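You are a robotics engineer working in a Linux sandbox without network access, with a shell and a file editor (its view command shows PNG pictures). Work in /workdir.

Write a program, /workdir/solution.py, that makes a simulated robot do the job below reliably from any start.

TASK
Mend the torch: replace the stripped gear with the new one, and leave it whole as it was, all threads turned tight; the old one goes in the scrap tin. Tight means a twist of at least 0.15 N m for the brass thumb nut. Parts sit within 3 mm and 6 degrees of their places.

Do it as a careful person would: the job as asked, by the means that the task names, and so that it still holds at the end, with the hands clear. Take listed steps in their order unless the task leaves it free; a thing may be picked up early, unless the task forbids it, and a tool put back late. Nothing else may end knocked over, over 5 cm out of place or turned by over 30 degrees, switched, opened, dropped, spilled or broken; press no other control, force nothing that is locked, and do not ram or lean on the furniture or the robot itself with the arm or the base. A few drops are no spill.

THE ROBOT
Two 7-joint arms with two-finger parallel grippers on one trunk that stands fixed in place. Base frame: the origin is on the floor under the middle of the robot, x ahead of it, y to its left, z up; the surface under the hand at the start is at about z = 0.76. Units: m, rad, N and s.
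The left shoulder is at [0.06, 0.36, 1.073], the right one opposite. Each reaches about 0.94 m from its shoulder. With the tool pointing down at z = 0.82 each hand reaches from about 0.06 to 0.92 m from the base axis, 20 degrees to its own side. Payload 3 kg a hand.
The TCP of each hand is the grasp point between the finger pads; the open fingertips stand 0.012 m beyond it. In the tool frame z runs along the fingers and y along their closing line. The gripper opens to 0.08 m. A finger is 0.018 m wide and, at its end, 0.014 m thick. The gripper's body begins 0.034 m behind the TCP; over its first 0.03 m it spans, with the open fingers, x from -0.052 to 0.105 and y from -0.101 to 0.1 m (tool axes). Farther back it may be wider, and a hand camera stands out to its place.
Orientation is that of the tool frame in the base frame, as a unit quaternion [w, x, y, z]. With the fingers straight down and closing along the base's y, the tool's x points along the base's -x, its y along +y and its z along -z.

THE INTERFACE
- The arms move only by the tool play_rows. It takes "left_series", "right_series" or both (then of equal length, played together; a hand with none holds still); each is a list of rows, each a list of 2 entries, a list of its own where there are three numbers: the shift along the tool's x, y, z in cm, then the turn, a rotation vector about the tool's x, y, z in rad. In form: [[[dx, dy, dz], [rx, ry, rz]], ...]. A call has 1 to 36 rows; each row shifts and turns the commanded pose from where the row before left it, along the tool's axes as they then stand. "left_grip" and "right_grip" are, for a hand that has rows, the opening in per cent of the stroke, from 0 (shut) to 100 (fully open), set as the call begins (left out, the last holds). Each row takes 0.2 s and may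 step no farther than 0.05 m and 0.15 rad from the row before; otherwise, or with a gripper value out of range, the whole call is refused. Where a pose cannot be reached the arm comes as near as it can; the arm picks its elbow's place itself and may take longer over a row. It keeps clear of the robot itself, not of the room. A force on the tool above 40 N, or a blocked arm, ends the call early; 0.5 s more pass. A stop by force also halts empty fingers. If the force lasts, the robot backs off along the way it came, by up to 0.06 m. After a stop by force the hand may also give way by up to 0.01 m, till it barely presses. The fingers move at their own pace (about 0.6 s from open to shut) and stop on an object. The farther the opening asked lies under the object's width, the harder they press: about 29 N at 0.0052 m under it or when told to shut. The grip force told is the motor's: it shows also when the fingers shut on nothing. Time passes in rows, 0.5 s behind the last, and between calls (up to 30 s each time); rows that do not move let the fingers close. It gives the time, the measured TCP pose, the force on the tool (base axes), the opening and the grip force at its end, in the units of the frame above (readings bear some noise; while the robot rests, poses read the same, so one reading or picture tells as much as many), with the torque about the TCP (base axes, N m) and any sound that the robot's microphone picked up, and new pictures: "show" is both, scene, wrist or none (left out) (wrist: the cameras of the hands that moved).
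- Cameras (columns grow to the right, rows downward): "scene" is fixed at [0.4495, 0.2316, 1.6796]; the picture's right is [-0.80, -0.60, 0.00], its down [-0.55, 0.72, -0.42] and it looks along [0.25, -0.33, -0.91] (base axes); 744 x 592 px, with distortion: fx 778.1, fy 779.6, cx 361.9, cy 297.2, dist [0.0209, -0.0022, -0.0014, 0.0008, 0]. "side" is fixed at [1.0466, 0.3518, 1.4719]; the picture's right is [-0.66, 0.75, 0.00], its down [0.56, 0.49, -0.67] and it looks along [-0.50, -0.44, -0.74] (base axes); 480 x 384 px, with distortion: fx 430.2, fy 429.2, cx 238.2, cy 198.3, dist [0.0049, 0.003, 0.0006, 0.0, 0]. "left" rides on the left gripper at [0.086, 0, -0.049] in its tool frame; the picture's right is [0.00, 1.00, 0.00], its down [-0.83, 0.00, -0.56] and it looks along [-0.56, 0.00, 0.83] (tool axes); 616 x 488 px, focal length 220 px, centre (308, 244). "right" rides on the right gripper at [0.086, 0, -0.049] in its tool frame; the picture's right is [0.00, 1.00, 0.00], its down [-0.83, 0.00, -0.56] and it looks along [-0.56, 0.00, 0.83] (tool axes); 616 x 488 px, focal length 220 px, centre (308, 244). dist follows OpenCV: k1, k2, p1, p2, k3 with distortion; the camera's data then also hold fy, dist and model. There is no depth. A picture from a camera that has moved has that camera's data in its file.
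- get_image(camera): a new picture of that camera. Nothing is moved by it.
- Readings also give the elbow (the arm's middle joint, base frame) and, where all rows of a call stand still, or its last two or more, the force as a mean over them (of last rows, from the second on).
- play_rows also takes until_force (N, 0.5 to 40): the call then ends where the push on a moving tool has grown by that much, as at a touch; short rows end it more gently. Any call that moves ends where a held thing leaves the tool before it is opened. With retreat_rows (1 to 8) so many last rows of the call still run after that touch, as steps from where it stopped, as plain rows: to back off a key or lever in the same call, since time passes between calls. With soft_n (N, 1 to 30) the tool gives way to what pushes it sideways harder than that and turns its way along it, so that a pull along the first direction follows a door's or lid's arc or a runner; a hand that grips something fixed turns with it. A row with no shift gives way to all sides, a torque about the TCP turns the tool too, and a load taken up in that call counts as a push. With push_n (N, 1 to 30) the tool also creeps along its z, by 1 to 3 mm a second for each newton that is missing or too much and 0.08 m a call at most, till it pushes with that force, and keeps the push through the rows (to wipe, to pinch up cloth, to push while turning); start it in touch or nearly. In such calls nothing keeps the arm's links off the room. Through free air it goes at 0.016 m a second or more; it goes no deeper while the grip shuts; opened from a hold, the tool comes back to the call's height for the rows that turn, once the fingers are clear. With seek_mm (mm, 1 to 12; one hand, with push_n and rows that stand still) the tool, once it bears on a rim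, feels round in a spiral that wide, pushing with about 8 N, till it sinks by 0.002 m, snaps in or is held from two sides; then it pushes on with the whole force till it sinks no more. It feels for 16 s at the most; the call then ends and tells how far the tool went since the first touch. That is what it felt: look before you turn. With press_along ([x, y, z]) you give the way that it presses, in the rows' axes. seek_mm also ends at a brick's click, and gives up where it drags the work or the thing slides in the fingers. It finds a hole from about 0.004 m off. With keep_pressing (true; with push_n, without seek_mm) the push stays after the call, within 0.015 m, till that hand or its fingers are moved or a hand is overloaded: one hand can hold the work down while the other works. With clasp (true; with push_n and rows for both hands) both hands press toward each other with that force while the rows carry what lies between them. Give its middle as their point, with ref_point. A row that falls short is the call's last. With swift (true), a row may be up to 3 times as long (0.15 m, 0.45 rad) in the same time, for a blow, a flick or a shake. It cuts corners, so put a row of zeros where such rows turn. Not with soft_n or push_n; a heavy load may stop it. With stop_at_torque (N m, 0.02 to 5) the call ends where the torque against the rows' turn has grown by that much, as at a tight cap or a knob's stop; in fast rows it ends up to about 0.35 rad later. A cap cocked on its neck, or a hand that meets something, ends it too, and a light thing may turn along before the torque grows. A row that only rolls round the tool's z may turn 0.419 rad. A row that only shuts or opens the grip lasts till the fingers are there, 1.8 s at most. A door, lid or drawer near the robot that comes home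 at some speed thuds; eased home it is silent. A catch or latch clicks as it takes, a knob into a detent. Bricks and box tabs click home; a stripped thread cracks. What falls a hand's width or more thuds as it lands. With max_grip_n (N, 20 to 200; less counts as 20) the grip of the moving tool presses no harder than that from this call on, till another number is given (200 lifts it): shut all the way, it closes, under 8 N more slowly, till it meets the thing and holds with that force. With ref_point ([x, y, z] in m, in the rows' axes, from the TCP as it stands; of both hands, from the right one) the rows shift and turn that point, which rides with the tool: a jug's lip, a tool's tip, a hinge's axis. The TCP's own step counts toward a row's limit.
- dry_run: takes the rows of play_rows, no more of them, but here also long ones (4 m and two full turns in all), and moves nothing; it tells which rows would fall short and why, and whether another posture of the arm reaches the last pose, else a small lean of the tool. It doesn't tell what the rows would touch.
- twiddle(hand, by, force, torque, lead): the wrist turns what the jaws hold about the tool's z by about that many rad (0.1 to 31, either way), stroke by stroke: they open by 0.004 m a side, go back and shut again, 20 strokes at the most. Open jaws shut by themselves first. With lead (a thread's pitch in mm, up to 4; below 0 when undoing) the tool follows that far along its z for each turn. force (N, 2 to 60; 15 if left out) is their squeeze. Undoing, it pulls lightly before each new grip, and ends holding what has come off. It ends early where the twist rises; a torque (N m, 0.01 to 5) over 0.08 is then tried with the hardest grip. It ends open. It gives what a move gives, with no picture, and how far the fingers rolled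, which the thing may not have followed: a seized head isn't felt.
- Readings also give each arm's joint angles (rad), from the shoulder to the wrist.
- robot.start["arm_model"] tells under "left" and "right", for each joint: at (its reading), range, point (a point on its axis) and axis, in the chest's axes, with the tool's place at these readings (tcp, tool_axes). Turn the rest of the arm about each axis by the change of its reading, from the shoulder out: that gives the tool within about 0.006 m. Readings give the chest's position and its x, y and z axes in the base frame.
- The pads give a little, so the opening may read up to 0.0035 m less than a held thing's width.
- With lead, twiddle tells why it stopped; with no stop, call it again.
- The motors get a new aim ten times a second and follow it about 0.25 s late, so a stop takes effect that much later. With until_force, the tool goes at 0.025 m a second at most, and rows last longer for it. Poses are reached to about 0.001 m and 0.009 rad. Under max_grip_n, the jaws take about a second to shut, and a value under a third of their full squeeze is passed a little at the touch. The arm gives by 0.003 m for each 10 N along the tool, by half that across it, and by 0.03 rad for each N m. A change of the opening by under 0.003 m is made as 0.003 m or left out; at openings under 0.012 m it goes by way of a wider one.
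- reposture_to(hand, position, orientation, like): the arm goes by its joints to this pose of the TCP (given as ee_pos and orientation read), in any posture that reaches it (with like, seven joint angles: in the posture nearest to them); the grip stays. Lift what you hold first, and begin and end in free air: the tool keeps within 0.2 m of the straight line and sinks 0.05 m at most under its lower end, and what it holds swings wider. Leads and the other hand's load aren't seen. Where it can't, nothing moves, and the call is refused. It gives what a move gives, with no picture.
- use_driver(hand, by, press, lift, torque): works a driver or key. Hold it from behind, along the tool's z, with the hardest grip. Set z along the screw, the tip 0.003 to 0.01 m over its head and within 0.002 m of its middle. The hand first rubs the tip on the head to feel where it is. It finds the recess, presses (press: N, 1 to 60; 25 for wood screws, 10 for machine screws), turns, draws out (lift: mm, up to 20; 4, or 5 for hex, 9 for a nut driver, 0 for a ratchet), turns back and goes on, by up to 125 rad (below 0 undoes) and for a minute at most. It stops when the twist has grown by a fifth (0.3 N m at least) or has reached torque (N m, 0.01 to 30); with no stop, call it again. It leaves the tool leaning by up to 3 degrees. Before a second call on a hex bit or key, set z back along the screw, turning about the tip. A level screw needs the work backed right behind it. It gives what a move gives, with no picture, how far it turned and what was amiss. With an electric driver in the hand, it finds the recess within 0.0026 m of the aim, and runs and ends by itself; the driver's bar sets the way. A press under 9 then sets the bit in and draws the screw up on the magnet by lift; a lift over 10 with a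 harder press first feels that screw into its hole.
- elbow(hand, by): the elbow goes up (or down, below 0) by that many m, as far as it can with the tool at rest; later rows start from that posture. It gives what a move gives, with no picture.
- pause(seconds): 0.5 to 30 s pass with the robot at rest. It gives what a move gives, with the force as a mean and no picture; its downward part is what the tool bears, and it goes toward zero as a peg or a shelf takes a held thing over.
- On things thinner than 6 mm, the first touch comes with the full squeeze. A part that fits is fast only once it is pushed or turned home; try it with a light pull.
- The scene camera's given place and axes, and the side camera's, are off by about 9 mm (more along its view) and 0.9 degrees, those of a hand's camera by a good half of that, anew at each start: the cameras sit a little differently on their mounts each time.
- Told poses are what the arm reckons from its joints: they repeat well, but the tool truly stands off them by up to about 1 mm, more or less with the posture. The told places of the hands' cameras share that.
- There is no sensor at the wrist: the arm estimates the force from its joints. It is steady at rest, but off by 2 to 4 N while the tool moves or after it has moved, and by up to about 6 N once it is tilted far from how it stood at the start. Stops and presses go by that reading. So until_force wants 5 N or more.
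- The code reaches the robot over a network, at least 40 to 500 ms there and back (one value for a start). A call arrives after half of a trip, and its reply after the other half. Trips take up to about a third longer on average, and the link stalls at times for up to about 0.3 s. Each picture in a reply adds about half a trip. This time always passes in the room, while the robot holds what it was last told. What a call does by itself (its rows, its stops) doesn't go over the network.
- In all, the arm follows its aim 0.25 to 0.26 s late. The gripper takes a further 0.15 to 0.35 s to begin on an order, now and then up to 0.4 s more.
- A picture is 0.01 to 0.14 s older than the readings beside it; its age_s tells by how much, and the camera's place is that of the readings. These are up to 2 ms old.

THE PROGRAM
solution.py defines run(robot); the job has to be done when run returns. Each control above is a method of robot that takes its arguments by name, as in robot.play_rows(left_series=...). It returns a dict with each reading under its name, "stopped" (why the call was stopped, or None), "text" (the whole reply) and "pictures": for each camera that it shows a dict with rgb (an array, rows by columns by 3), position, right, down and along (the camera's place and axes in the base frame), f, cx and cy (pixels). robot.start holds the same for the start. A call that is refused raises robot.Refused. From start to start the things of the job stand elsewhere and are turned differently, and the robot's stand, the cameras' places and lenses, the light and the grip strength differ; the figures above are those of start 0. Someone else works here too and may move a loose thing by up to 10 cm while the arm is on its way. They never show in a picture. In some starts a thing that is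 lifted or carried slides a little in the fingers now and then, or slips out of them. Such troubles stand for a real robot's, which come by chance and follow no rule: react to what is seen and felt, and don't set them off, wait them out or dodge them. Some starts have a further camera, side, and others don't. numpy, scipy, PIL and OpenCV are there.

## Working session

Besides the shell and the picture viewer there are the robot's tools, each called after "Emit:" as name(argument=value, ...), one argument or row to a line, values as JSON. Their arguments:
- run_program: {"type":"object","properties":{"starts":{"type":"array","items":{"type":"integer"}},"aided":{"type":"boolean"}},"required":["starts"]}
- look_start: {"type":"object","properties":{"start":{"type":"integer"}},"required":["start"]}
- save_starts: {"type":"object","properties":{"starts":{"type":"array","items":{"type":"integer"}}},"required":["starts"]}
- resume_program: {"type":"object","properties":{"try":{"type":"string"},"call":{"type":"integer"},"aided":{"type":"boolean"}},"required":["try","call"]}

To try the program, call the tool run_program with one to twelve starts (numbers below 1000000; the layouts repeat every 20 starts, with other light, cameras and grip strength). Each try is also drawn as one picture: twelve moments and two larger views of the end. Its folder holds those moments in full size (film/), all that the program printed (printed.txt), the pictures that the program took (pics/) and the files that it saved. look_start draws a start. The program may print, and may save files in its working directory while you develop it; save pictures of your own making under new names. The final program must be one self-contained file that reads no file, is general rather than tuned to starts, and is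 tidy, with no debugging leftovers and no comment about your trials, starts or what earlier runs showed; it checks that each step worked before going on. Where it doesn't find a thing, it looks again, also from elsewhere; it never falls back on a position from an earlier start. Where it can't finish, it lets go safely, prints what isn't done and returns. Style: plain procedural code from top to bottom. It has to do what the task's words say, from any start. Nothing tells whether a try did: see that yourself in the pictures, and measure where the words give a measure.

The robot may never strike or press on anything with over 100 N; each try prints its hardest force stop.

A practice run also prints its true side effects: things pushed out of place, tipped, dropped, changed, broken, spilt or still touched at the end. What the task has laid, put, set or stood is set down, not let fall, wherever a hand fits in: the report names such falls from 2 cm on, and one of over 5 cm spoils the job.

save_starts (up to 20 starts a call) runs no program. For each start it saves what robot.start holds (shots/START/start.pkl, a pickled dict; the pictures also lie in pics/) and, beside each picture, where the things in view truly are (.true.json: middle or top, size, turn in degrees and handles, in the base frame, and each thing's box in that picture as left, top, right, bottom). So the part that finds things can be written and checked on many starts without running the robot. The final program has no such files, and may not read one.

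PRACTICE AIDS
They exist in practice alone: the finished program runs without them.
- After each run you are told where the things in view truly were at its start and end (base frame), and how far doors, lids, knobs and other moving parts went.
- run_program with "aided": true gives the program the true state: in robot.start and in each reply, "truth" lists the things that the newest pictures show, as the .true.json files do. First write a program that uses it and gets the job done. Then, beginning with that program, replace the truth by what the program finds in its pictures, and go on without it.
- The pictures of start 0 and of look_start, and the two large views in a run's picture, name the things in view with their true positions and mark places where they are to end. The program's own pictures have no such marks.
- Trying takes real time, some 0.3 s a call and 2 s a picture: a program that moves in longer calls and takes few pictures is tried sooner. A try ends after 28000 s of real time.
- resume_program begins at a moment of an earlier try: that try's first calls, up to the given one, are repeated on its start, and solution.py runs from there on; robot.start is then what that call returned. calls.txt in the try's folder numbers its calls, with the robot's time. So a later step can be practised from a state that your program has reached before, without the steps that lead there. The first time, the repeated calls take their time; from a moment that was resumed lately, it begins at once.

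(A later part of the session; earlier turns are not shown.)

Emit:
run_program(
  starts=[100,102,103,104,105,106,107,110,111,113,117,118],
  aided=true,
)

```text
start 100: the program ran to its end; ended at 1022 s after 499 calls; force stops 0; side effects: none; picture: runs/042_start100/film.png
truly, at the start (base frame, m): torch body middle [0.712, 0.036, 0.792], turned -77.0 degrees; new gear middle [0.607, 0.001, 0.769], turned -3.0 degrees; torch cover middle [0.719, 0.01, 0.798], turned -77.0 degrees; brass thumb nut middle [0.705, 0.068, 0.818], turned -77.0 degrees; brass thumb nut middle [0.737, -0.068, 0.818], turned -77.0 degrees; torch crank middle [0.728, -0.031, 0.842], turned -77.0 degrees; scrap top [0.673, -0.212, 0.764], turned -117.0 degrees; scrap tin middle [0.673, -0.212, 0.771], turned -117.0 degrees; leaflet middle [0.883, 0.051, 0.905], turned -93.0 degrees
truly, at the end (base frame, m): torch body middle [0.699, 0.036, 0.792], turned -79.0 degrees; new gear middle [0.703, 0.019, 0.781], turned -126.0 degrees; torch cover middle [0.705, 0.008, 0.798], turned -80.0 degrees; brass thumb nut middle [0.704, 0.3, 0.767], turned 142.0 degrees; brass thumb nut middle [0.613, -0.18, 0.767], turned 70.0 degrees; torch crank middle [0.725, -0.013, 0.842], turned 15.0 degrees; stripped gear middle [0.66, 0.343, 0.769], turned -88.0 degrees; scrap top [0.673, -0.212, 0.764], turned -117.0 degrees; leaflet middle [0.883, 0.051, 0.905], turned -93.0 degrees; scrap tin middle [0.673, -0.212, 0.771], turned -117.0 degrees; salt shaker middle [1.04, -0.12, 0.804], turned 90.0 degrees; pepper mill middle [1.02, -0.2, 0.85], turned 90.0 degrees; butter dish middle [1.06, 0.22, 0.768], turned 100.0 degrees; dial middle [0.92, 0.37, 0.808], turned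 to 0.0 degrees (shut 0.0, open 355.0)
truly, parts that move: dial turns from 0 (shut) to 355 (open) degrees: 0 at the start, 0 to 0 on the way, 0 at the end
drop tail nut z76 at [ 177. -114.] -> q1.00 z0 T0; drop cover z63 at [ 0. -0.] -> q0.93 z12 T0; drop bridge z73 at [ 58. -67.] -> q0.96 z0 T0; drop old gear z72 at [-9. -0.] -> q0.98 z12 T3; drop new gear z32 at [-9. -0.] -> q0.95 z13 T1; drop bridge z73 at [-23.   1.] -> q0.99 z31 T1; drop cover z77 at [  3. -82.] -> q0.87 z0 T0;

start 102: the program ran to its end; ended at 523 s after 238 calls; force stops 0; side effects: wt big on the floor; wt cover on the floor; wt crank on the floor; picture: runs/042_start102/film.png
truly, at the start (base frame, m): torch body middle [0.648, 0.189, 0.792], turned -119.0 degrees; new gear middle [0.723, 0.026, 0.769], turned -107.0 degrees; torch cover middle [0.635, 0.166, 0.798], turned -119.0 degrees; brass thumb nut middle [0.663, 0.218, 0.818], turned -119.0 degrees; brass thumb nut middle [0.597, 0.096, 0.818], turned -119.0 degrees; torch crank middle [0.615, 0.129, 0.842], turned -119.0 degrees; scrap top [0.683, -0.076, 0.764], turned -73.0 degrees; scrap tin middle [0.683, -0.076, 0.771], turned -73.0 degrees; leaflet middle [0.831, 0.187, 0.905], turned -89.0 degrees; dial middle [0.87, 0.47, 0.808], turned to 0.0 degrees (shut 0.0, open 355.0); kitchen timer middle [0.87, 0.47, 0.777], turned -110.0 degrees
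truly, at the end (base frame, m): torch body middle [0.653, 0.191, 0.792], turned -109.0 degrees; small white gear middle [0.656, 0.201, 0.781], turned -109.0 degrees; new gear middle [0.723, 0.026, 0.769], turned -107.0 degrees; blue gear bridge middle [0.651, 0.187, 0.798], turned -109.0 degrees; torch cover middle [0.312, 0.247, 0.036], turned 64.0 degrees; brass thumb nut middle [0.594, 0.44, 0.767], turned 118.0 degrees; brass thumb nut middle [0.592, -0.02, 0.767], turned 140.0 degrees; torch crank middle [0.373, 0.256, 0.025], turned 53.0 degrees; stripped gear middle [0.647, 0.174, 0.781], turned -109.0 degrees; scrap top [0.683, -0.076, 0.764], turned -73.0 degrees
truly, parts that move: dial turns from 0 (shut) to 355 (open) degrees: 0 at the start, 0 to 0 on the way, 0 at the end
drop tail nut z76 at [184.  52.] -> q1.00 z0 T0; drop cover z77 at [-118.  -42.] -> q0.35 z-26 T9; Stopped: the cover is nowhere to be seen. Not done: open the torch, change the gear, close the torch, scrap the old gear, put the torch back.

start 103: the program ran to its end; ended at 902 s after 408 calls; force stops 0; side effects: none; picture: runs/042_start103/film.png
truly, at the start (base frame, m): torch body middle [0.641, 0.174, 0.792], turned -102.0 degrees; new gear middle [0.686, 0.003, 0.769], turned -155.0 degrees; torch cover middle [0.635, 0.148, 0.798], turned -102.0 degrees; brass thumb nut middle [0.647, 0.206, 0.818], turned -102.0 degrees; brass thumb nut middle [0.619, 0.07, 0.818], turned -102.0 degrees; torch crank middle [0.627, 0.107, 0.842], turned -102.0 degrees; scrap top [0.684, -0.121, 0.764], turned -79.0 degrees; scrap tin middle [0.684, -0.121, 0.771], turned -79.0 degrees; dial middle [0.87, 0.47, 0.808], turned to 0.0 degrees (shut 0.0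, open 355.0); leaflet middle [0.816, 0.108, 0.905], turned -88.0 degrees; kitchen timer middle [0.87, 0.47, 0.777], turned -110.0 degrees
truly, at the end (base frame, m): torch body middle [0.649, 0.176, 0.792], turned -89.0 degrees; small white gear middle [0.649, 0.186, 0.781], turned -88.0 degrees; new gear middle [0.691, 0.038, 0.771], turned 105.0 degrees; blue gear bridge middle [0.58, 0.116, 0.767], turned -180.0 degrees; torch cover middle [0.594, -0.104, 0.786], turned -90.0 degrees; brass thumb nut middle [0.58, 0.356, 0.767], turned 43.0 degrees; brass thumb nut middle [0.669, 0.396, 0.767], turned 162.0 degrees; torch crank middle [0.609, -0.128, 0.826], turned 10.0 degrees; stripped gear middle [0.609, 0.418, 0.769], turned -81.0 degrees; scrap top [0.684, -0.121, 0.764], turned -79.0 degrees
truly, parts that move: dial turns from 0 (shut) to 355 (open) degrees: 0 at the start, 0 to 0 on the way, 0 at the end; table spoon drawer slides from 0 (shut) to 160 (open) mm: 0 at the start, 0 to 0 on the way, 0 at the end
drop tail nut z88 at [79. -0.] -> q0.89 z56 T1; drop cover z77 at [19. -5.] -> q0.77 z23 T2; -> q0.97 z25 T22; drop bridge z73 at [ -4. -24.] -> q0.99 z9 T16; drop old gear z72 at [-10.  -0.] -> q0.94 z11 T3; drop new gear z72 at [100.  18.] -> q0.46 z10 T33; Stopped: the new gear is nowhere to be seen. Not done: change the gear, close the torch, scrap the old gear, put the torch back.

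start 104: the program ran to its end; ended at 900 s after 435 calls; force stops 0; side effects: wt big on the floor; wt cover on the floor; picture: runs/042_start104/film.png
truly, at the start (base frame, m): torch body middle [0.672, 0.082, 0.792], turned -93.0 degrees; new gear middle [0.669, -0.134, 0.769], turned -86.0 degrees; torch cover middle [0.671, 0.055, 0.798], turned -93.0 degrees; brass thumb nut middle [0.674, 0.114, 0.818], turned -93.0 degrees; brass thumb nut middle [0.667, -0.025, 0.818], turned -93.0 degrees; torch crank middle [0.669, 0.013, 0.842], turned -93.0 degrees; scrap top [0.679, -0.258, 0.764], turned -159.0 degrees; scrap tin middle [0.679, -0.258, 0.771], turned -159.0 degrees; leaflet middle [0.81, 0.053, 0.905], turned -90.0 degrees; dial middle [0.87, 0.32, 0.808], turned to 0.0 degrees (shut 0.0, open 355.0); kitchen timer middle [0.87, 0.32, 0.777], turned -110.0 degrees; pepper mill middle [0.97, -0.25, 0.85], turned 90.0 degrees
truly, at the end (base frame, m): torch body middle [0.64, 0.083, 0.792], turned -84.0 degrees; small white gear middle [0.639, 0.093, 0.781], turned -84.0 degrees; new gear middle [0.641, 0.065, 0.781], turned -33.0 degrees; blue gear bridge middle [0.64, 0.079, 0.798], turned -84.0 degrees; torch cover middle [0.373, -0.056, 0.026], turned -120.0 degrees; brass thumb nut middle [0.639, 0.328, 0.767], turned 152.0 degrees; brass thumb nut middle [0.579, -0.131, 0.767], turned 155.0 degrees; torch crank middle [0.375, -0.075, 0.066], turned 17.0 degrees; stripped gear middle [0.609, -0.192, 0.769], turned -81.0 degrees; scrap top [0.679, -0.258, 0.764], turned -159.0 degrees; scrap tin middle [0.679, -0.258, 0.771], turned -159.0 degrees
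truly, parts that move: dial turns from 0 (shut) to 355 (open) degrees: 0 at the start, 0 to 0 on the way, 0 at the end; table spoon drawer slides from 0 (shut) to 160 (open) mm: 0 at the start, 0 to 0 on the way, 0 at the end
drop cover z58 at [-1.  0.] -> q0.97 z12 T0; drop bridge z73 at [ 54. -55.] -> q0.88 z0 T0; drop old gear z72 at [ 98. -25.] -> q0.89 z7 T24; drop new gear z18 at [-10.  -0.] drop bridge z74 at [-15.  -5.] -> q0.16 z71 T10; drop cover z76 at [   2. -131.] -> q0.18 z1 T15; Stopped: the cover is nowhere to be seen. Not done: close the torch, scrap the old gear, put the torch back.

start 105: the program ran to its end; ended at 1212 s after 525 calls; force stops 0; side effects: none; picture: runs/042_start105/film.png
truly, at the start (base frame, m): torch body middle [0.653, 0.167, 0.792], turned -69.0 degrees; new gear middle [0.594, -0.044, 0.769], turned -79.0 degrees; torch cover middle [0.662, 0.141, 0.798], turned -69.0 degrees; brass thumb nut middle [0.641, 0.197, 0.818], turned -69.0 degrees; brass thumb nut middle [0.691, 0.067, 0.818], turned -69.0 degrees; torch crank middle [0.678, 0.102, 0.842], turned -69.0 degrees; scrap top [0.728, -0.044, 0.764], turned -128.0 degrees; leaflet middle [0.819, 0.239, 0.905], turned -90.0 degrees; scrap tin middle [0.728, -0.044, 0.771], turned -128.0 degrees; dial middle [0.87, 0.52, 0.808], turned to 0.0 degrees (shut 0.0, open 355.0)
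truly, at the end (base frame, m): torch body middle [0.613, 0.172, 0.792], turned -64.0 degrees; new gear middle [0.621, 0.156, 0.781], turned -96.0 degrees; blue gear bridge middle [0.608, 0.177, 0.801], turned -45.0 degrees; torch cover middle [0.569, 0.198, 0.811], turned -71.0 degrees; brass thumb nut middle [0.608, 0.408, 0.767], turned 169.0 degrees; brass thumb nut middle [0.587, -0.166, 0.767], turned -113.0 degrees; torch crank middle [0.563, 0.165, 0.858], turned 5.0 degrees; stripped gear middle [0.652, -0.093, 0.769], turned 25.0 degrees; scrap top [0.728, -0.044, 0.764], turned -128.0 degrees; leaflet middle [0.819, 0.239, 0.905], turned -90.0 degrees
truly, parts that move: dial turns from 0 (shut) to 355 (open) degrees: 0 at the start, 0 to 0 on the way, 0 at the end
drop tail nut z92 at [184. -83.] -> q0.86 z0 T0; -> q1.00 z0 T0; drop cover z68 at [ 1. -1.] -> q0.96 z12 T0; drop bridge z73 at [-23.  -1.] -> q0.97 z31 T1; drop old gear z57 at [-9. -1.] -> q0.98 z14 T3; -> q0.98 z13 T3; -> q0.97 z0 T0; drop new gear z18 at [-9. -1.] drop bridge z54 at [-23.  -0.] -> q0.93 z31 T0; drop cover z78 at [-61.  -5.] -> q0.83 z36 T50; -> q0.73 z27 T24; -> q0.59 z24 T9; Stopped: the cover is nowhere to be seen. Not done: close the torch, scrap the old gear, put the torch back.

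start 106: the program ran to its end; ended at 746 s after 416 calls; force stops 0; side effects: none; picture: runs/042_start106/film.png
truly, at the start (base frame, m): torch body middle [0.703, 0.248, 0.792], turned -103.0 degrees; new gear middle [0.657, -0.022, 0.769], turned 133.0 degrees; torch cover middle [0.697, 0.222, 0.798], turned -103.0 degrees; brass thumb nut middle [0.711, 0.28, 0.818], turned -103.0 degrees; brass thumb nut middle [0.679, 0.145, 0.818], turned -103.0 degrees; torch crank middle [0.688, 0.181, 0.842], turned -103.0 degrees; scrap top [0.656, -0.154, 0.764], turned -121.0 degrees; scrap tin middle [0.656, -0.154, 0.771], turned -121.0 degrees; leaflet middle [0.889, 0.045, 0.905], turned -93.0 degrees
truly, at the end (base frame, m): torch body middle [0.723, 0.255, 0.792], turned -88.0 degrees; small white gear middle [0.722, 0.265, 0.781], turned -88.0 degrees; new gear middle [0.723, 0.237, 0.781], turned 108.0 degrees; blue gear bridge middle [0.641, 0.209, 0.767], turned -180.0 degrees; torch cover middle [0.717, 0.429, 0.786], turned 0.0 degrees; brass thumb nut middle [0.612, 0.288, 0.767], turned 56.0 degrees; brass thumb nut middle [0.672, 0.05, 0.767], turned 144.0 degrees; torch crank middle [0.76, 0.432, 0.826], turned 12.0 degrees; stripped gear middle [0.658, -0.153, 0.773], turned -45.0 degrees; scrap top [0.656, -0.154, 0.764], turned -121.0 degrees; scrap tin middle [0.656, -0.154, 0.771], turned -121.0 degrees
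truly, parts that move: dial turns from 0 (shut) to 355 (open) degrees: 0 at the start, 0 to 0 on the way, 0 at the end
drop cover z77 at [-67.   0.] -> q0.88 z26 T16; drop bridge z73 at [  2. -31.] -> q1.00 z9 T11; drop old gear z45 at [-11.  -1.] -> q0.93 z13 T2; drop new gear z61 at [-9. -0.] -> q0.95 z13 T3; Stopped: the new gear could not be picked up. Not done: change the gear, close the torch, put the torch back.

start 107: the program ran to its end; ended at 948 s after 461 calls; force stops 0; side effects: none; picture: runs/042_start107/film.png
truly, at the start (base frame, m): torch body middle [0.66, 0.315, 0.792], turned -107.0 degrees; new gear middle [0.623, -0.073, 0.769], turned 69.0 degrees; torch cover middle [0.652, 0.29, 0.798], turned -107.0 degrees; brass thumb nut middle [0.669, 0.346, 0.818], turned -107.0 degrees; brass thumb nut middle [0.628, 0.214, 0.818], turned -107.0 degrees; torch crank middle [0.639, 0.25, 0.842], turned -107.0 degrees; scrap top [0.636, 0.107, 0.764], turned 85.0 degrees; scrap tin middle [0.636, 0.107, 0.771], turned 85.0 degrees; leaflet middle [0.827, 0.19, 0.905], turned -90.0 degrees; pepper mill middle [0.97, -0.1, 0.85], turned 90.0 degrees; salt shaker middle [0.99, -0.02, 0.804], turned 90.0 degrees
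truly, at the end (base frame, m): torch body middle [0.661, 0.321, 0.792], turned -88.0 degrees; new gear middle [0.661, 0.303, 0.781], turned 25.0 degrees; torch cover middle [0.662, 0.294, 0.798], turned -88.0 degrees; brass thumb nut middle [0.578, 0.159, 0.767], turned -136.0 degrees; brass thumb nut middle [0.713, 0.1, 0.767], turned 66.0 degrees; torch crank middle [0.677, 0.271, 0.842], turned 12.0 degrees; stripped gear middle [0.638, 0.02, 0.769], turned -135.0 degrees; scrap top [0.636, 0.107, 0.764], turned 85.0 degrees; leaflet middle [0.827, 0.19, 0.905], turned -90.0 degrees; scrap tin middle [0.636, 0.107, 0.771], turned 85.0 degrees; dial middle [0.87, 0.47, 0.808], turned to 0.0 degrees (shut 0.0, open 355.0); kitchen timer middle [0.87, 0.47, 0.777], turned -110.0 degrees; butter dish lid middle [1.01, 0.32, 0.804], turned 100.0 degrees; marmalade jar middle [0.98, 0.1, 0.822], turned -90.0 degrees; butter dish middle [1.01, 0.32, 0.768], turned 100.0 degrees; salt shaker middle [0.99, -0.02, 0.804], turned 90.0 degrees
truly, parts that move: dial turns from 0 (shut) to 355 (open) degrees: 0 at the start, 0 to 0 on the way, 0 at the end
drop cover z78 at [-82.   0.] -> q0.88 z35 T20; drop bridge z61 at [-23.  -0.] -> q0.99 z32 T1; drop old gear z72 at [49. -9.] -> q0.97 z18 T14; drop new gear z53 at [-10.  -0.] -> q0.97 z15 T2; drop bridge z38 at [-24.   0.] drop cover z79 at [   3. -119.] -> q0.51 z-25 T11;

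start 110: the program ran to its end; ended at 634 s after 259 calls; force stops 0; side effects: none; picture: runs/042_start110/film.png
truly, at the start (base frame, m): torch body middle [0.643, 0.251, 0.792], turned -53.0 degrees; new gear middle [0.696, 0.083, 0.769], turned 149.0 degrees; torch cover middle [0.659, 0.23, 0.798], turned -53.0 degrees; brass thumb nut middle [0.624, 0.277, 0.818], turned -53.0 degrees; brass thumb nut middle [0.707, 0.166, 0.818], turned -53.0 degrees; torch crank middle [0.684, 0.196, 0.842], turned -53.0 degrees; scrap top [0.646, -0.179, 0.764], turned 0.0 degrees; scrap tin middle [0.646, -0.179, 0.771], turned 0.0 degrees
truly, at the end (base frame, m): torch body middle [0.629, 0.274, 0.792], turned -46.0 degrees; small white gear middle [0.621, 0.282, 0.781], turned -47.0 degrees; new gear middle [0.668, 0.047, 0.769], turned 154.0 degrees; big black gear middle [0.717, 0.328, 0.796], turned 77.0 degrees; blue gear bridge middle [0.632, 0.272, 0.798], turned -46.0 degrees; torch cover middle [0.694, 0.342, 0.797], turned -48.0 degrees; brass thumb nut middle [0.715, 0.427, 0.767], turned -176.0 degrees; brass thumb nut middle [0.609, 0.087, 0.767], turned -172.0 degrees; torch crank middle [0.742, 0.353, 0.786], turned 77.0 degrees; stripped gear middle [0.641, 0.262, 0.781], turned -46.0 degrees; scrap top [0.646, -0.179, 0.764], turned 0.0 degrees; scrap tin middle [0.646, -0.179, 0.771], turned 0.0 degrees
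truly, parts that move: dial turns from 0 (shut) to 355 (open) degrees: 0 at the start, 0 to 0 on the way, 0 at the end
drop head nut z92 at [-59.  -0.] -> q0.96 z57 T1; drop cover z76 at [-24.  25.] -> q0.51 z-0 T47; Stopped: the cover is nowhere to be seen. Not done: open the torch, change the gear, close the torch, scrap the old gear, put the torch back.

start 111: the program ran to its end; ended at 1065 s after 529 calls; force stops 0; side effects: none; picture: runs/042_start111/film.png
truly, at the start (base frame, m): torch body middle [0.666, 0.153, 0.792], turned -68.0 degrees; new gear middle [0.694, -0.015, 0.769], turned -123.0 degrees; torch cover middle [0.677, 0.128, 0.798], turned -68.0 degrees; brass thumb nut middle [0.654, 0.183, 0.818], turned -68.0 degrees; brass thumb nut middle [0.707, 0.055, 0.818], turned -68.0 degrees; torch crank middle [0.692, 0.09, 0.842], turned -68.0 degrees; scrap top [0.729, -0.18, 0.764], turned -56.0 degrees; scrap tin middle [0.729, -0.18, 0.771], turned -56.0 degrees; pepper mill middle [0.97, -0.15, 0.85], turned 90.0 degrees; leaflet middle [0.841, 0.111, 0.905], turned -91.0 degrees
truly, at the end (base frame, m): torch body middle [0.652, 0.161, 0.792], turned -63.0 degrees; small white gear middle [0.647, 0.171, 0.781], turned -64.0 degrees; new gear middle [0.66, 0.146, 0.781], turned -19.0 degrees; blue gear bridge middle [0.616, 0.026, 0.767], turned -88.0 degrees; torch cover middle [0.669, 0.308, 0.786], turned -60.0 degrees; brass thumb nut middle [0.714, 0.368, 0.767], turned 173.0 degrees; brass thumb nut middle [0.593, -0.012, 0.767], turned 176.0 degrees; torch crank middle [0.696, 0.292, 0.826], turned 25.0 degrees; stripped gear middle [0.654, -0.132, 0.769], turned -50.0 degrees; scrap top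 [0.729, -0.18, 0.764], turned -56.0 degrees
truly, parts that move: dial turns from 0 (shut) to 355 (open) degrees: 0 at the start, 0 to 0 on the way, 0 at the end
drop cover z63 at [0. 0.] -> q0.96 z13 T0; drop bridge z44 at [ 13. -84.] -> q1.00 z0 T0; drop old gear z71 at [166. -93.] -> q0.94 z6 T19; drop new gear z57 at [-9. -0.] -> q0.94 z14 T2; drop bridge z73 at [-12. -29.] -> q0.20 z18 T3; Stopped: the bridge could not be picked up. Not done: close the torch, scrap the old gear, put the torch back.

start 113: the program ran to its end; ended at 1217 s after 469 calls; force stops 1, the hardest at 40 N; side effects: none; picture: runs/042_start113/film.png
truly, at the start (base frame, m): torch body middle [0.636, 0.167, 0.792], turned -105.0 degrees; new gear middle [0.69, -0.068, 0.769], turned -95.0 degrees; torch cover middle [0.628, 0.141, 0.798], turned -105.0 degrees; brass thumb nut middle [0.644, 0.198, 0.818], turned -105.0 degrees; brass thumb nut middle [0.607, 0.064, 0.818], turned -105.0 degrees; torch crank middle [0.617, 0.1, 0.842], turned -105.0 degrees; scrap top [0.619, -0.167, 0.764], turned 101.0 degrees; scrap tin middle [0.619, -0.167, 0.771], turned 101.0 degrees; leaflet middle [0.835, 0.141, 0.905], turned -93.0 degrees
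truly, at the end (base frame, m): torch body middle [0.632, 0.167, 0.792], turned -99.0 degrees; small white gear middle [0.634, 0.178, 0.781], turned -99.0 degrees; new gear middle [0.69, -0.068, 0.769], turned -95.0 degrees; blue gear bridge middle [0.716, 0.107, 0.767], turned -2.0 degrees; torch cover middle [0.655, 0.348, 0.786], turned -180.0 degrees; brass thumb nut middle [0.639, 0.427, 0.767], turned 130.0 degrees; brass thumb nut middle [0.579, -0.013, 0.767], turned 155.0 degrees; torch crank middle [0.628, 0.332, 0.826], turned -91.0 degrees; stripped gear middle [0.674, 0.007, 0.769], turned -110.0 degrees; scrap top [0.619, -0.167, 0.764], turned 101.0 degrees; scrap tin middle [0.619, -0.167, 0.771], turned 101.0 degrees
truly, parts that move: dial turns from 0 (shut) to 355 (open) degrees: 0 at the start, 0 to 0 on the way, 0 at the end
drop cover z49 at [-0. -0.] -> q0.70 z21 T1; -> q0.98 z25 T22; drop bridge z73 at [-10.  21.] -> q0.99 z0 T0; drop old gear z72 at [68.  4.] -> q0.34 z0 T0; Stopped: the old gear could not be picked up. Not done: change the gear, close the torch, scrap the old gear, put the torch back.

start 117: the program ran to its end; ended at 567 s after 263 calls; force stops 0; side effects: none; picture: runs/042_start117/film.png
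truly, at the start (base frame, m): torch body middle [0.601, 0.15, 0.792], turned -87.0 degrees; new gear middle [0.75, -0.086, 0.769], turned -98.0 degrees; torch cover middle [0.602, 0.123, 0.798], turned -87.0 degrees; brass thumb nut middle [0.599, 0.182, 0.818], turned -87.0 degrees; brass thumb nut middle [0.607, 0.044, 0.818], turned -87.0 degrees; torch crank middle [0.605, 0.081, 0.842], turned -87.0 degrees; scrap top [0.733, -0.188, 0.764], turned -105.0 degrees; leaflet middle [0.739, 0.21, 0.905], turned -92.0 degrees; scrap tin middle [0.733, -0.188, 0.771], turned -105.0 degrees; dial middle [0.87, 0.42, 0.808], turned to 0.0 degrees (shut 0.0, open 355.0); kitchen timer middle [0.87, 0.42, 0.777], turned -110.0 degrees
truly, at the end (base frame, m): torch body middle [0.565, 0.175, 0.792], turned -67.0 degrees; small white gear middle [0.561, 0.184, 0.781], turned -67.0 degrees; new gear middle [0.639, -0.072, 0.769], turned -98.0 degrees; blue gear bridge middle [0.608, 0.276, 0.767], turned -32.0 degrees; torch cover middle [0.609, -0.212, 0.786], turned -90.0 degrees; brass thumb nut middle [0.579, -0.032, 0.767], turned 141.0 degrees; brass thumb nut middle [0.609, 0.409, 0.767], turned 116.0 degrees; torch crank middle [0.623, -0.238, 0.826], turned 6.0 degrees; stripped gear middle [0.572, 0.158, 0.781], turned -67.0 degrees; scrap top [0.733, -0.188, 0.764], turned -105.0 degrees; leaflet middle [0.739, 0.21, 0.905], turned -92.0 degrees
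truly, parts that move: dial turns from 0 (shut) to 355 (open) degrees: 0 at the start, 0 to 0 on the way, 0 at the end
drop cover z34 at [ 1. -1.] -> q0.95 z12 T1; drop bridge z71 at [-108.   73.] -> q1.00 z0 T0; Stopped: the bridge lies where no hand can get at it. Not done: open the torch, change the gear, close the torch, scrap the old gear, put the torch back.

start 118: the program ran to its end; ended at 731 s after 361 calls; force stops 0; side effects: none; picture: runs/042_start118/film.png
truly, at the start (base frame, m): torch body middle [0.756, 0.085, 0.792], turned -114.0 degrees; new gear middle [0.755, -0.131, 0.769], turned -90.0 degrees; torch cover middle [0.745, 0.06, 0.798], turned -114.0 degrees; brass thumb nut middle [0.77, 0.115, 0.818], turned -114.0 degrees; brass thumb nut middle [0.713, -0.012, 0.818], turned -114.0 degrees; torch crank middle [0.728, 0.022, 0.842], turned -114.0 degrees; scrap top [0.846, -0.28, 0.764], turned 162.0 degrees; scrap tin middle [0.846, -0.28, 0.771], turned 162.0 degrees; dial middle [0.97, 0.32, 0.808], turned to 0.0 degrees (shut 0.0, open 355.0); kitchen timer middle [0.97, 0.32, 0.777], turned -110.0 degrees
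truly, at the end (base frame, m): torch body middle [0.757, 0.079, 0.792], turned -104.0 degrees; small white gear middle [0.759, 0.089, 0.781], turned -104.0 degrees; new gear middle [0.684, -0.089, 0.769], turned -88.0 degrees; blue gear bridge middle [0.707, 0.176, 0.768], turned 54.0 degrees; torch cover middle [0.759, 0.253, 0.786], turned 180.0 degrees; brass thumb nut middle [0.773, 0.352, 0.767], turned 85.0 degrees; brass thumb nut middle [0.682, 0.173, 0.767], turned 61.0 degrees; torch crank middle [0.735, 0.237, 0.826], turned -82.0 degrees; stripped gear middle [0.753, 0.062, 0.781], turned -104.0 degrees; scrap top [0.846, -0.28, 0.764], turned 162.0 degrees
truly, parts that move: dial turns from 0 (shut) to 355 (open) degrees: 0 at the start, 0 to 0 on the way, 0 at the end
drop cover z76 at [ 0. -1.] -> q0.96 z12 T0; drop bridge z98 at [-158.  -68.] -> q0.90 z13 T7; Stopped: the bridge could not be picked up. Not done: open the torch, change the gear, close the torch, scrap the old gear, put the torch back.
```

```bash
cd /workdir && ls && wc -l src/*.py
```

```text
D.pkl
Ls0.pkl
Ls1.pkl
Ls2.pkl
Sc.pkl
bun.py
calib.py
dbg.py
dev.py
e.py
e1.py
ed.py
fcal.py
fcal2.py
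he14.npy
lay.py
lay2.py
layouts.pkl
lg.sh
m14.npy
mk.py
mock.py
mock2.py
mockall.sh
old_e_move.py
pics
refit.py
runs
shots
show.py
solution.py
src
src_014
src_016
src_018
src_028
src_038
start0
t1.py
t10.py
t11.py
t12.py
t13.py
t14.py
t15.py
t16.py
t17.py
t18.py
t19.py
t2.py
t20.py
t21.py
t22.py
t23.py
t24.py
t25.py
t26.py
t27.py
t3.py
t4.py
t5.py
t6.py
t7.py
t8.py
t9.py
tl.sh
tools.py
tri.py
v
x1.py
x2.py
x3.py
x4.py
xlib.py
xp.py
  148 src/a_geom.py
   71 src/b_model.py
  133 src/c_vision.py
  181 src/d_find.py
  194 src/e_plan.py
  138 src/f_move.py
  291 src/g_handle.py
  304 src/h_steps.py
   90 src/i_run.py
 1550 total
```

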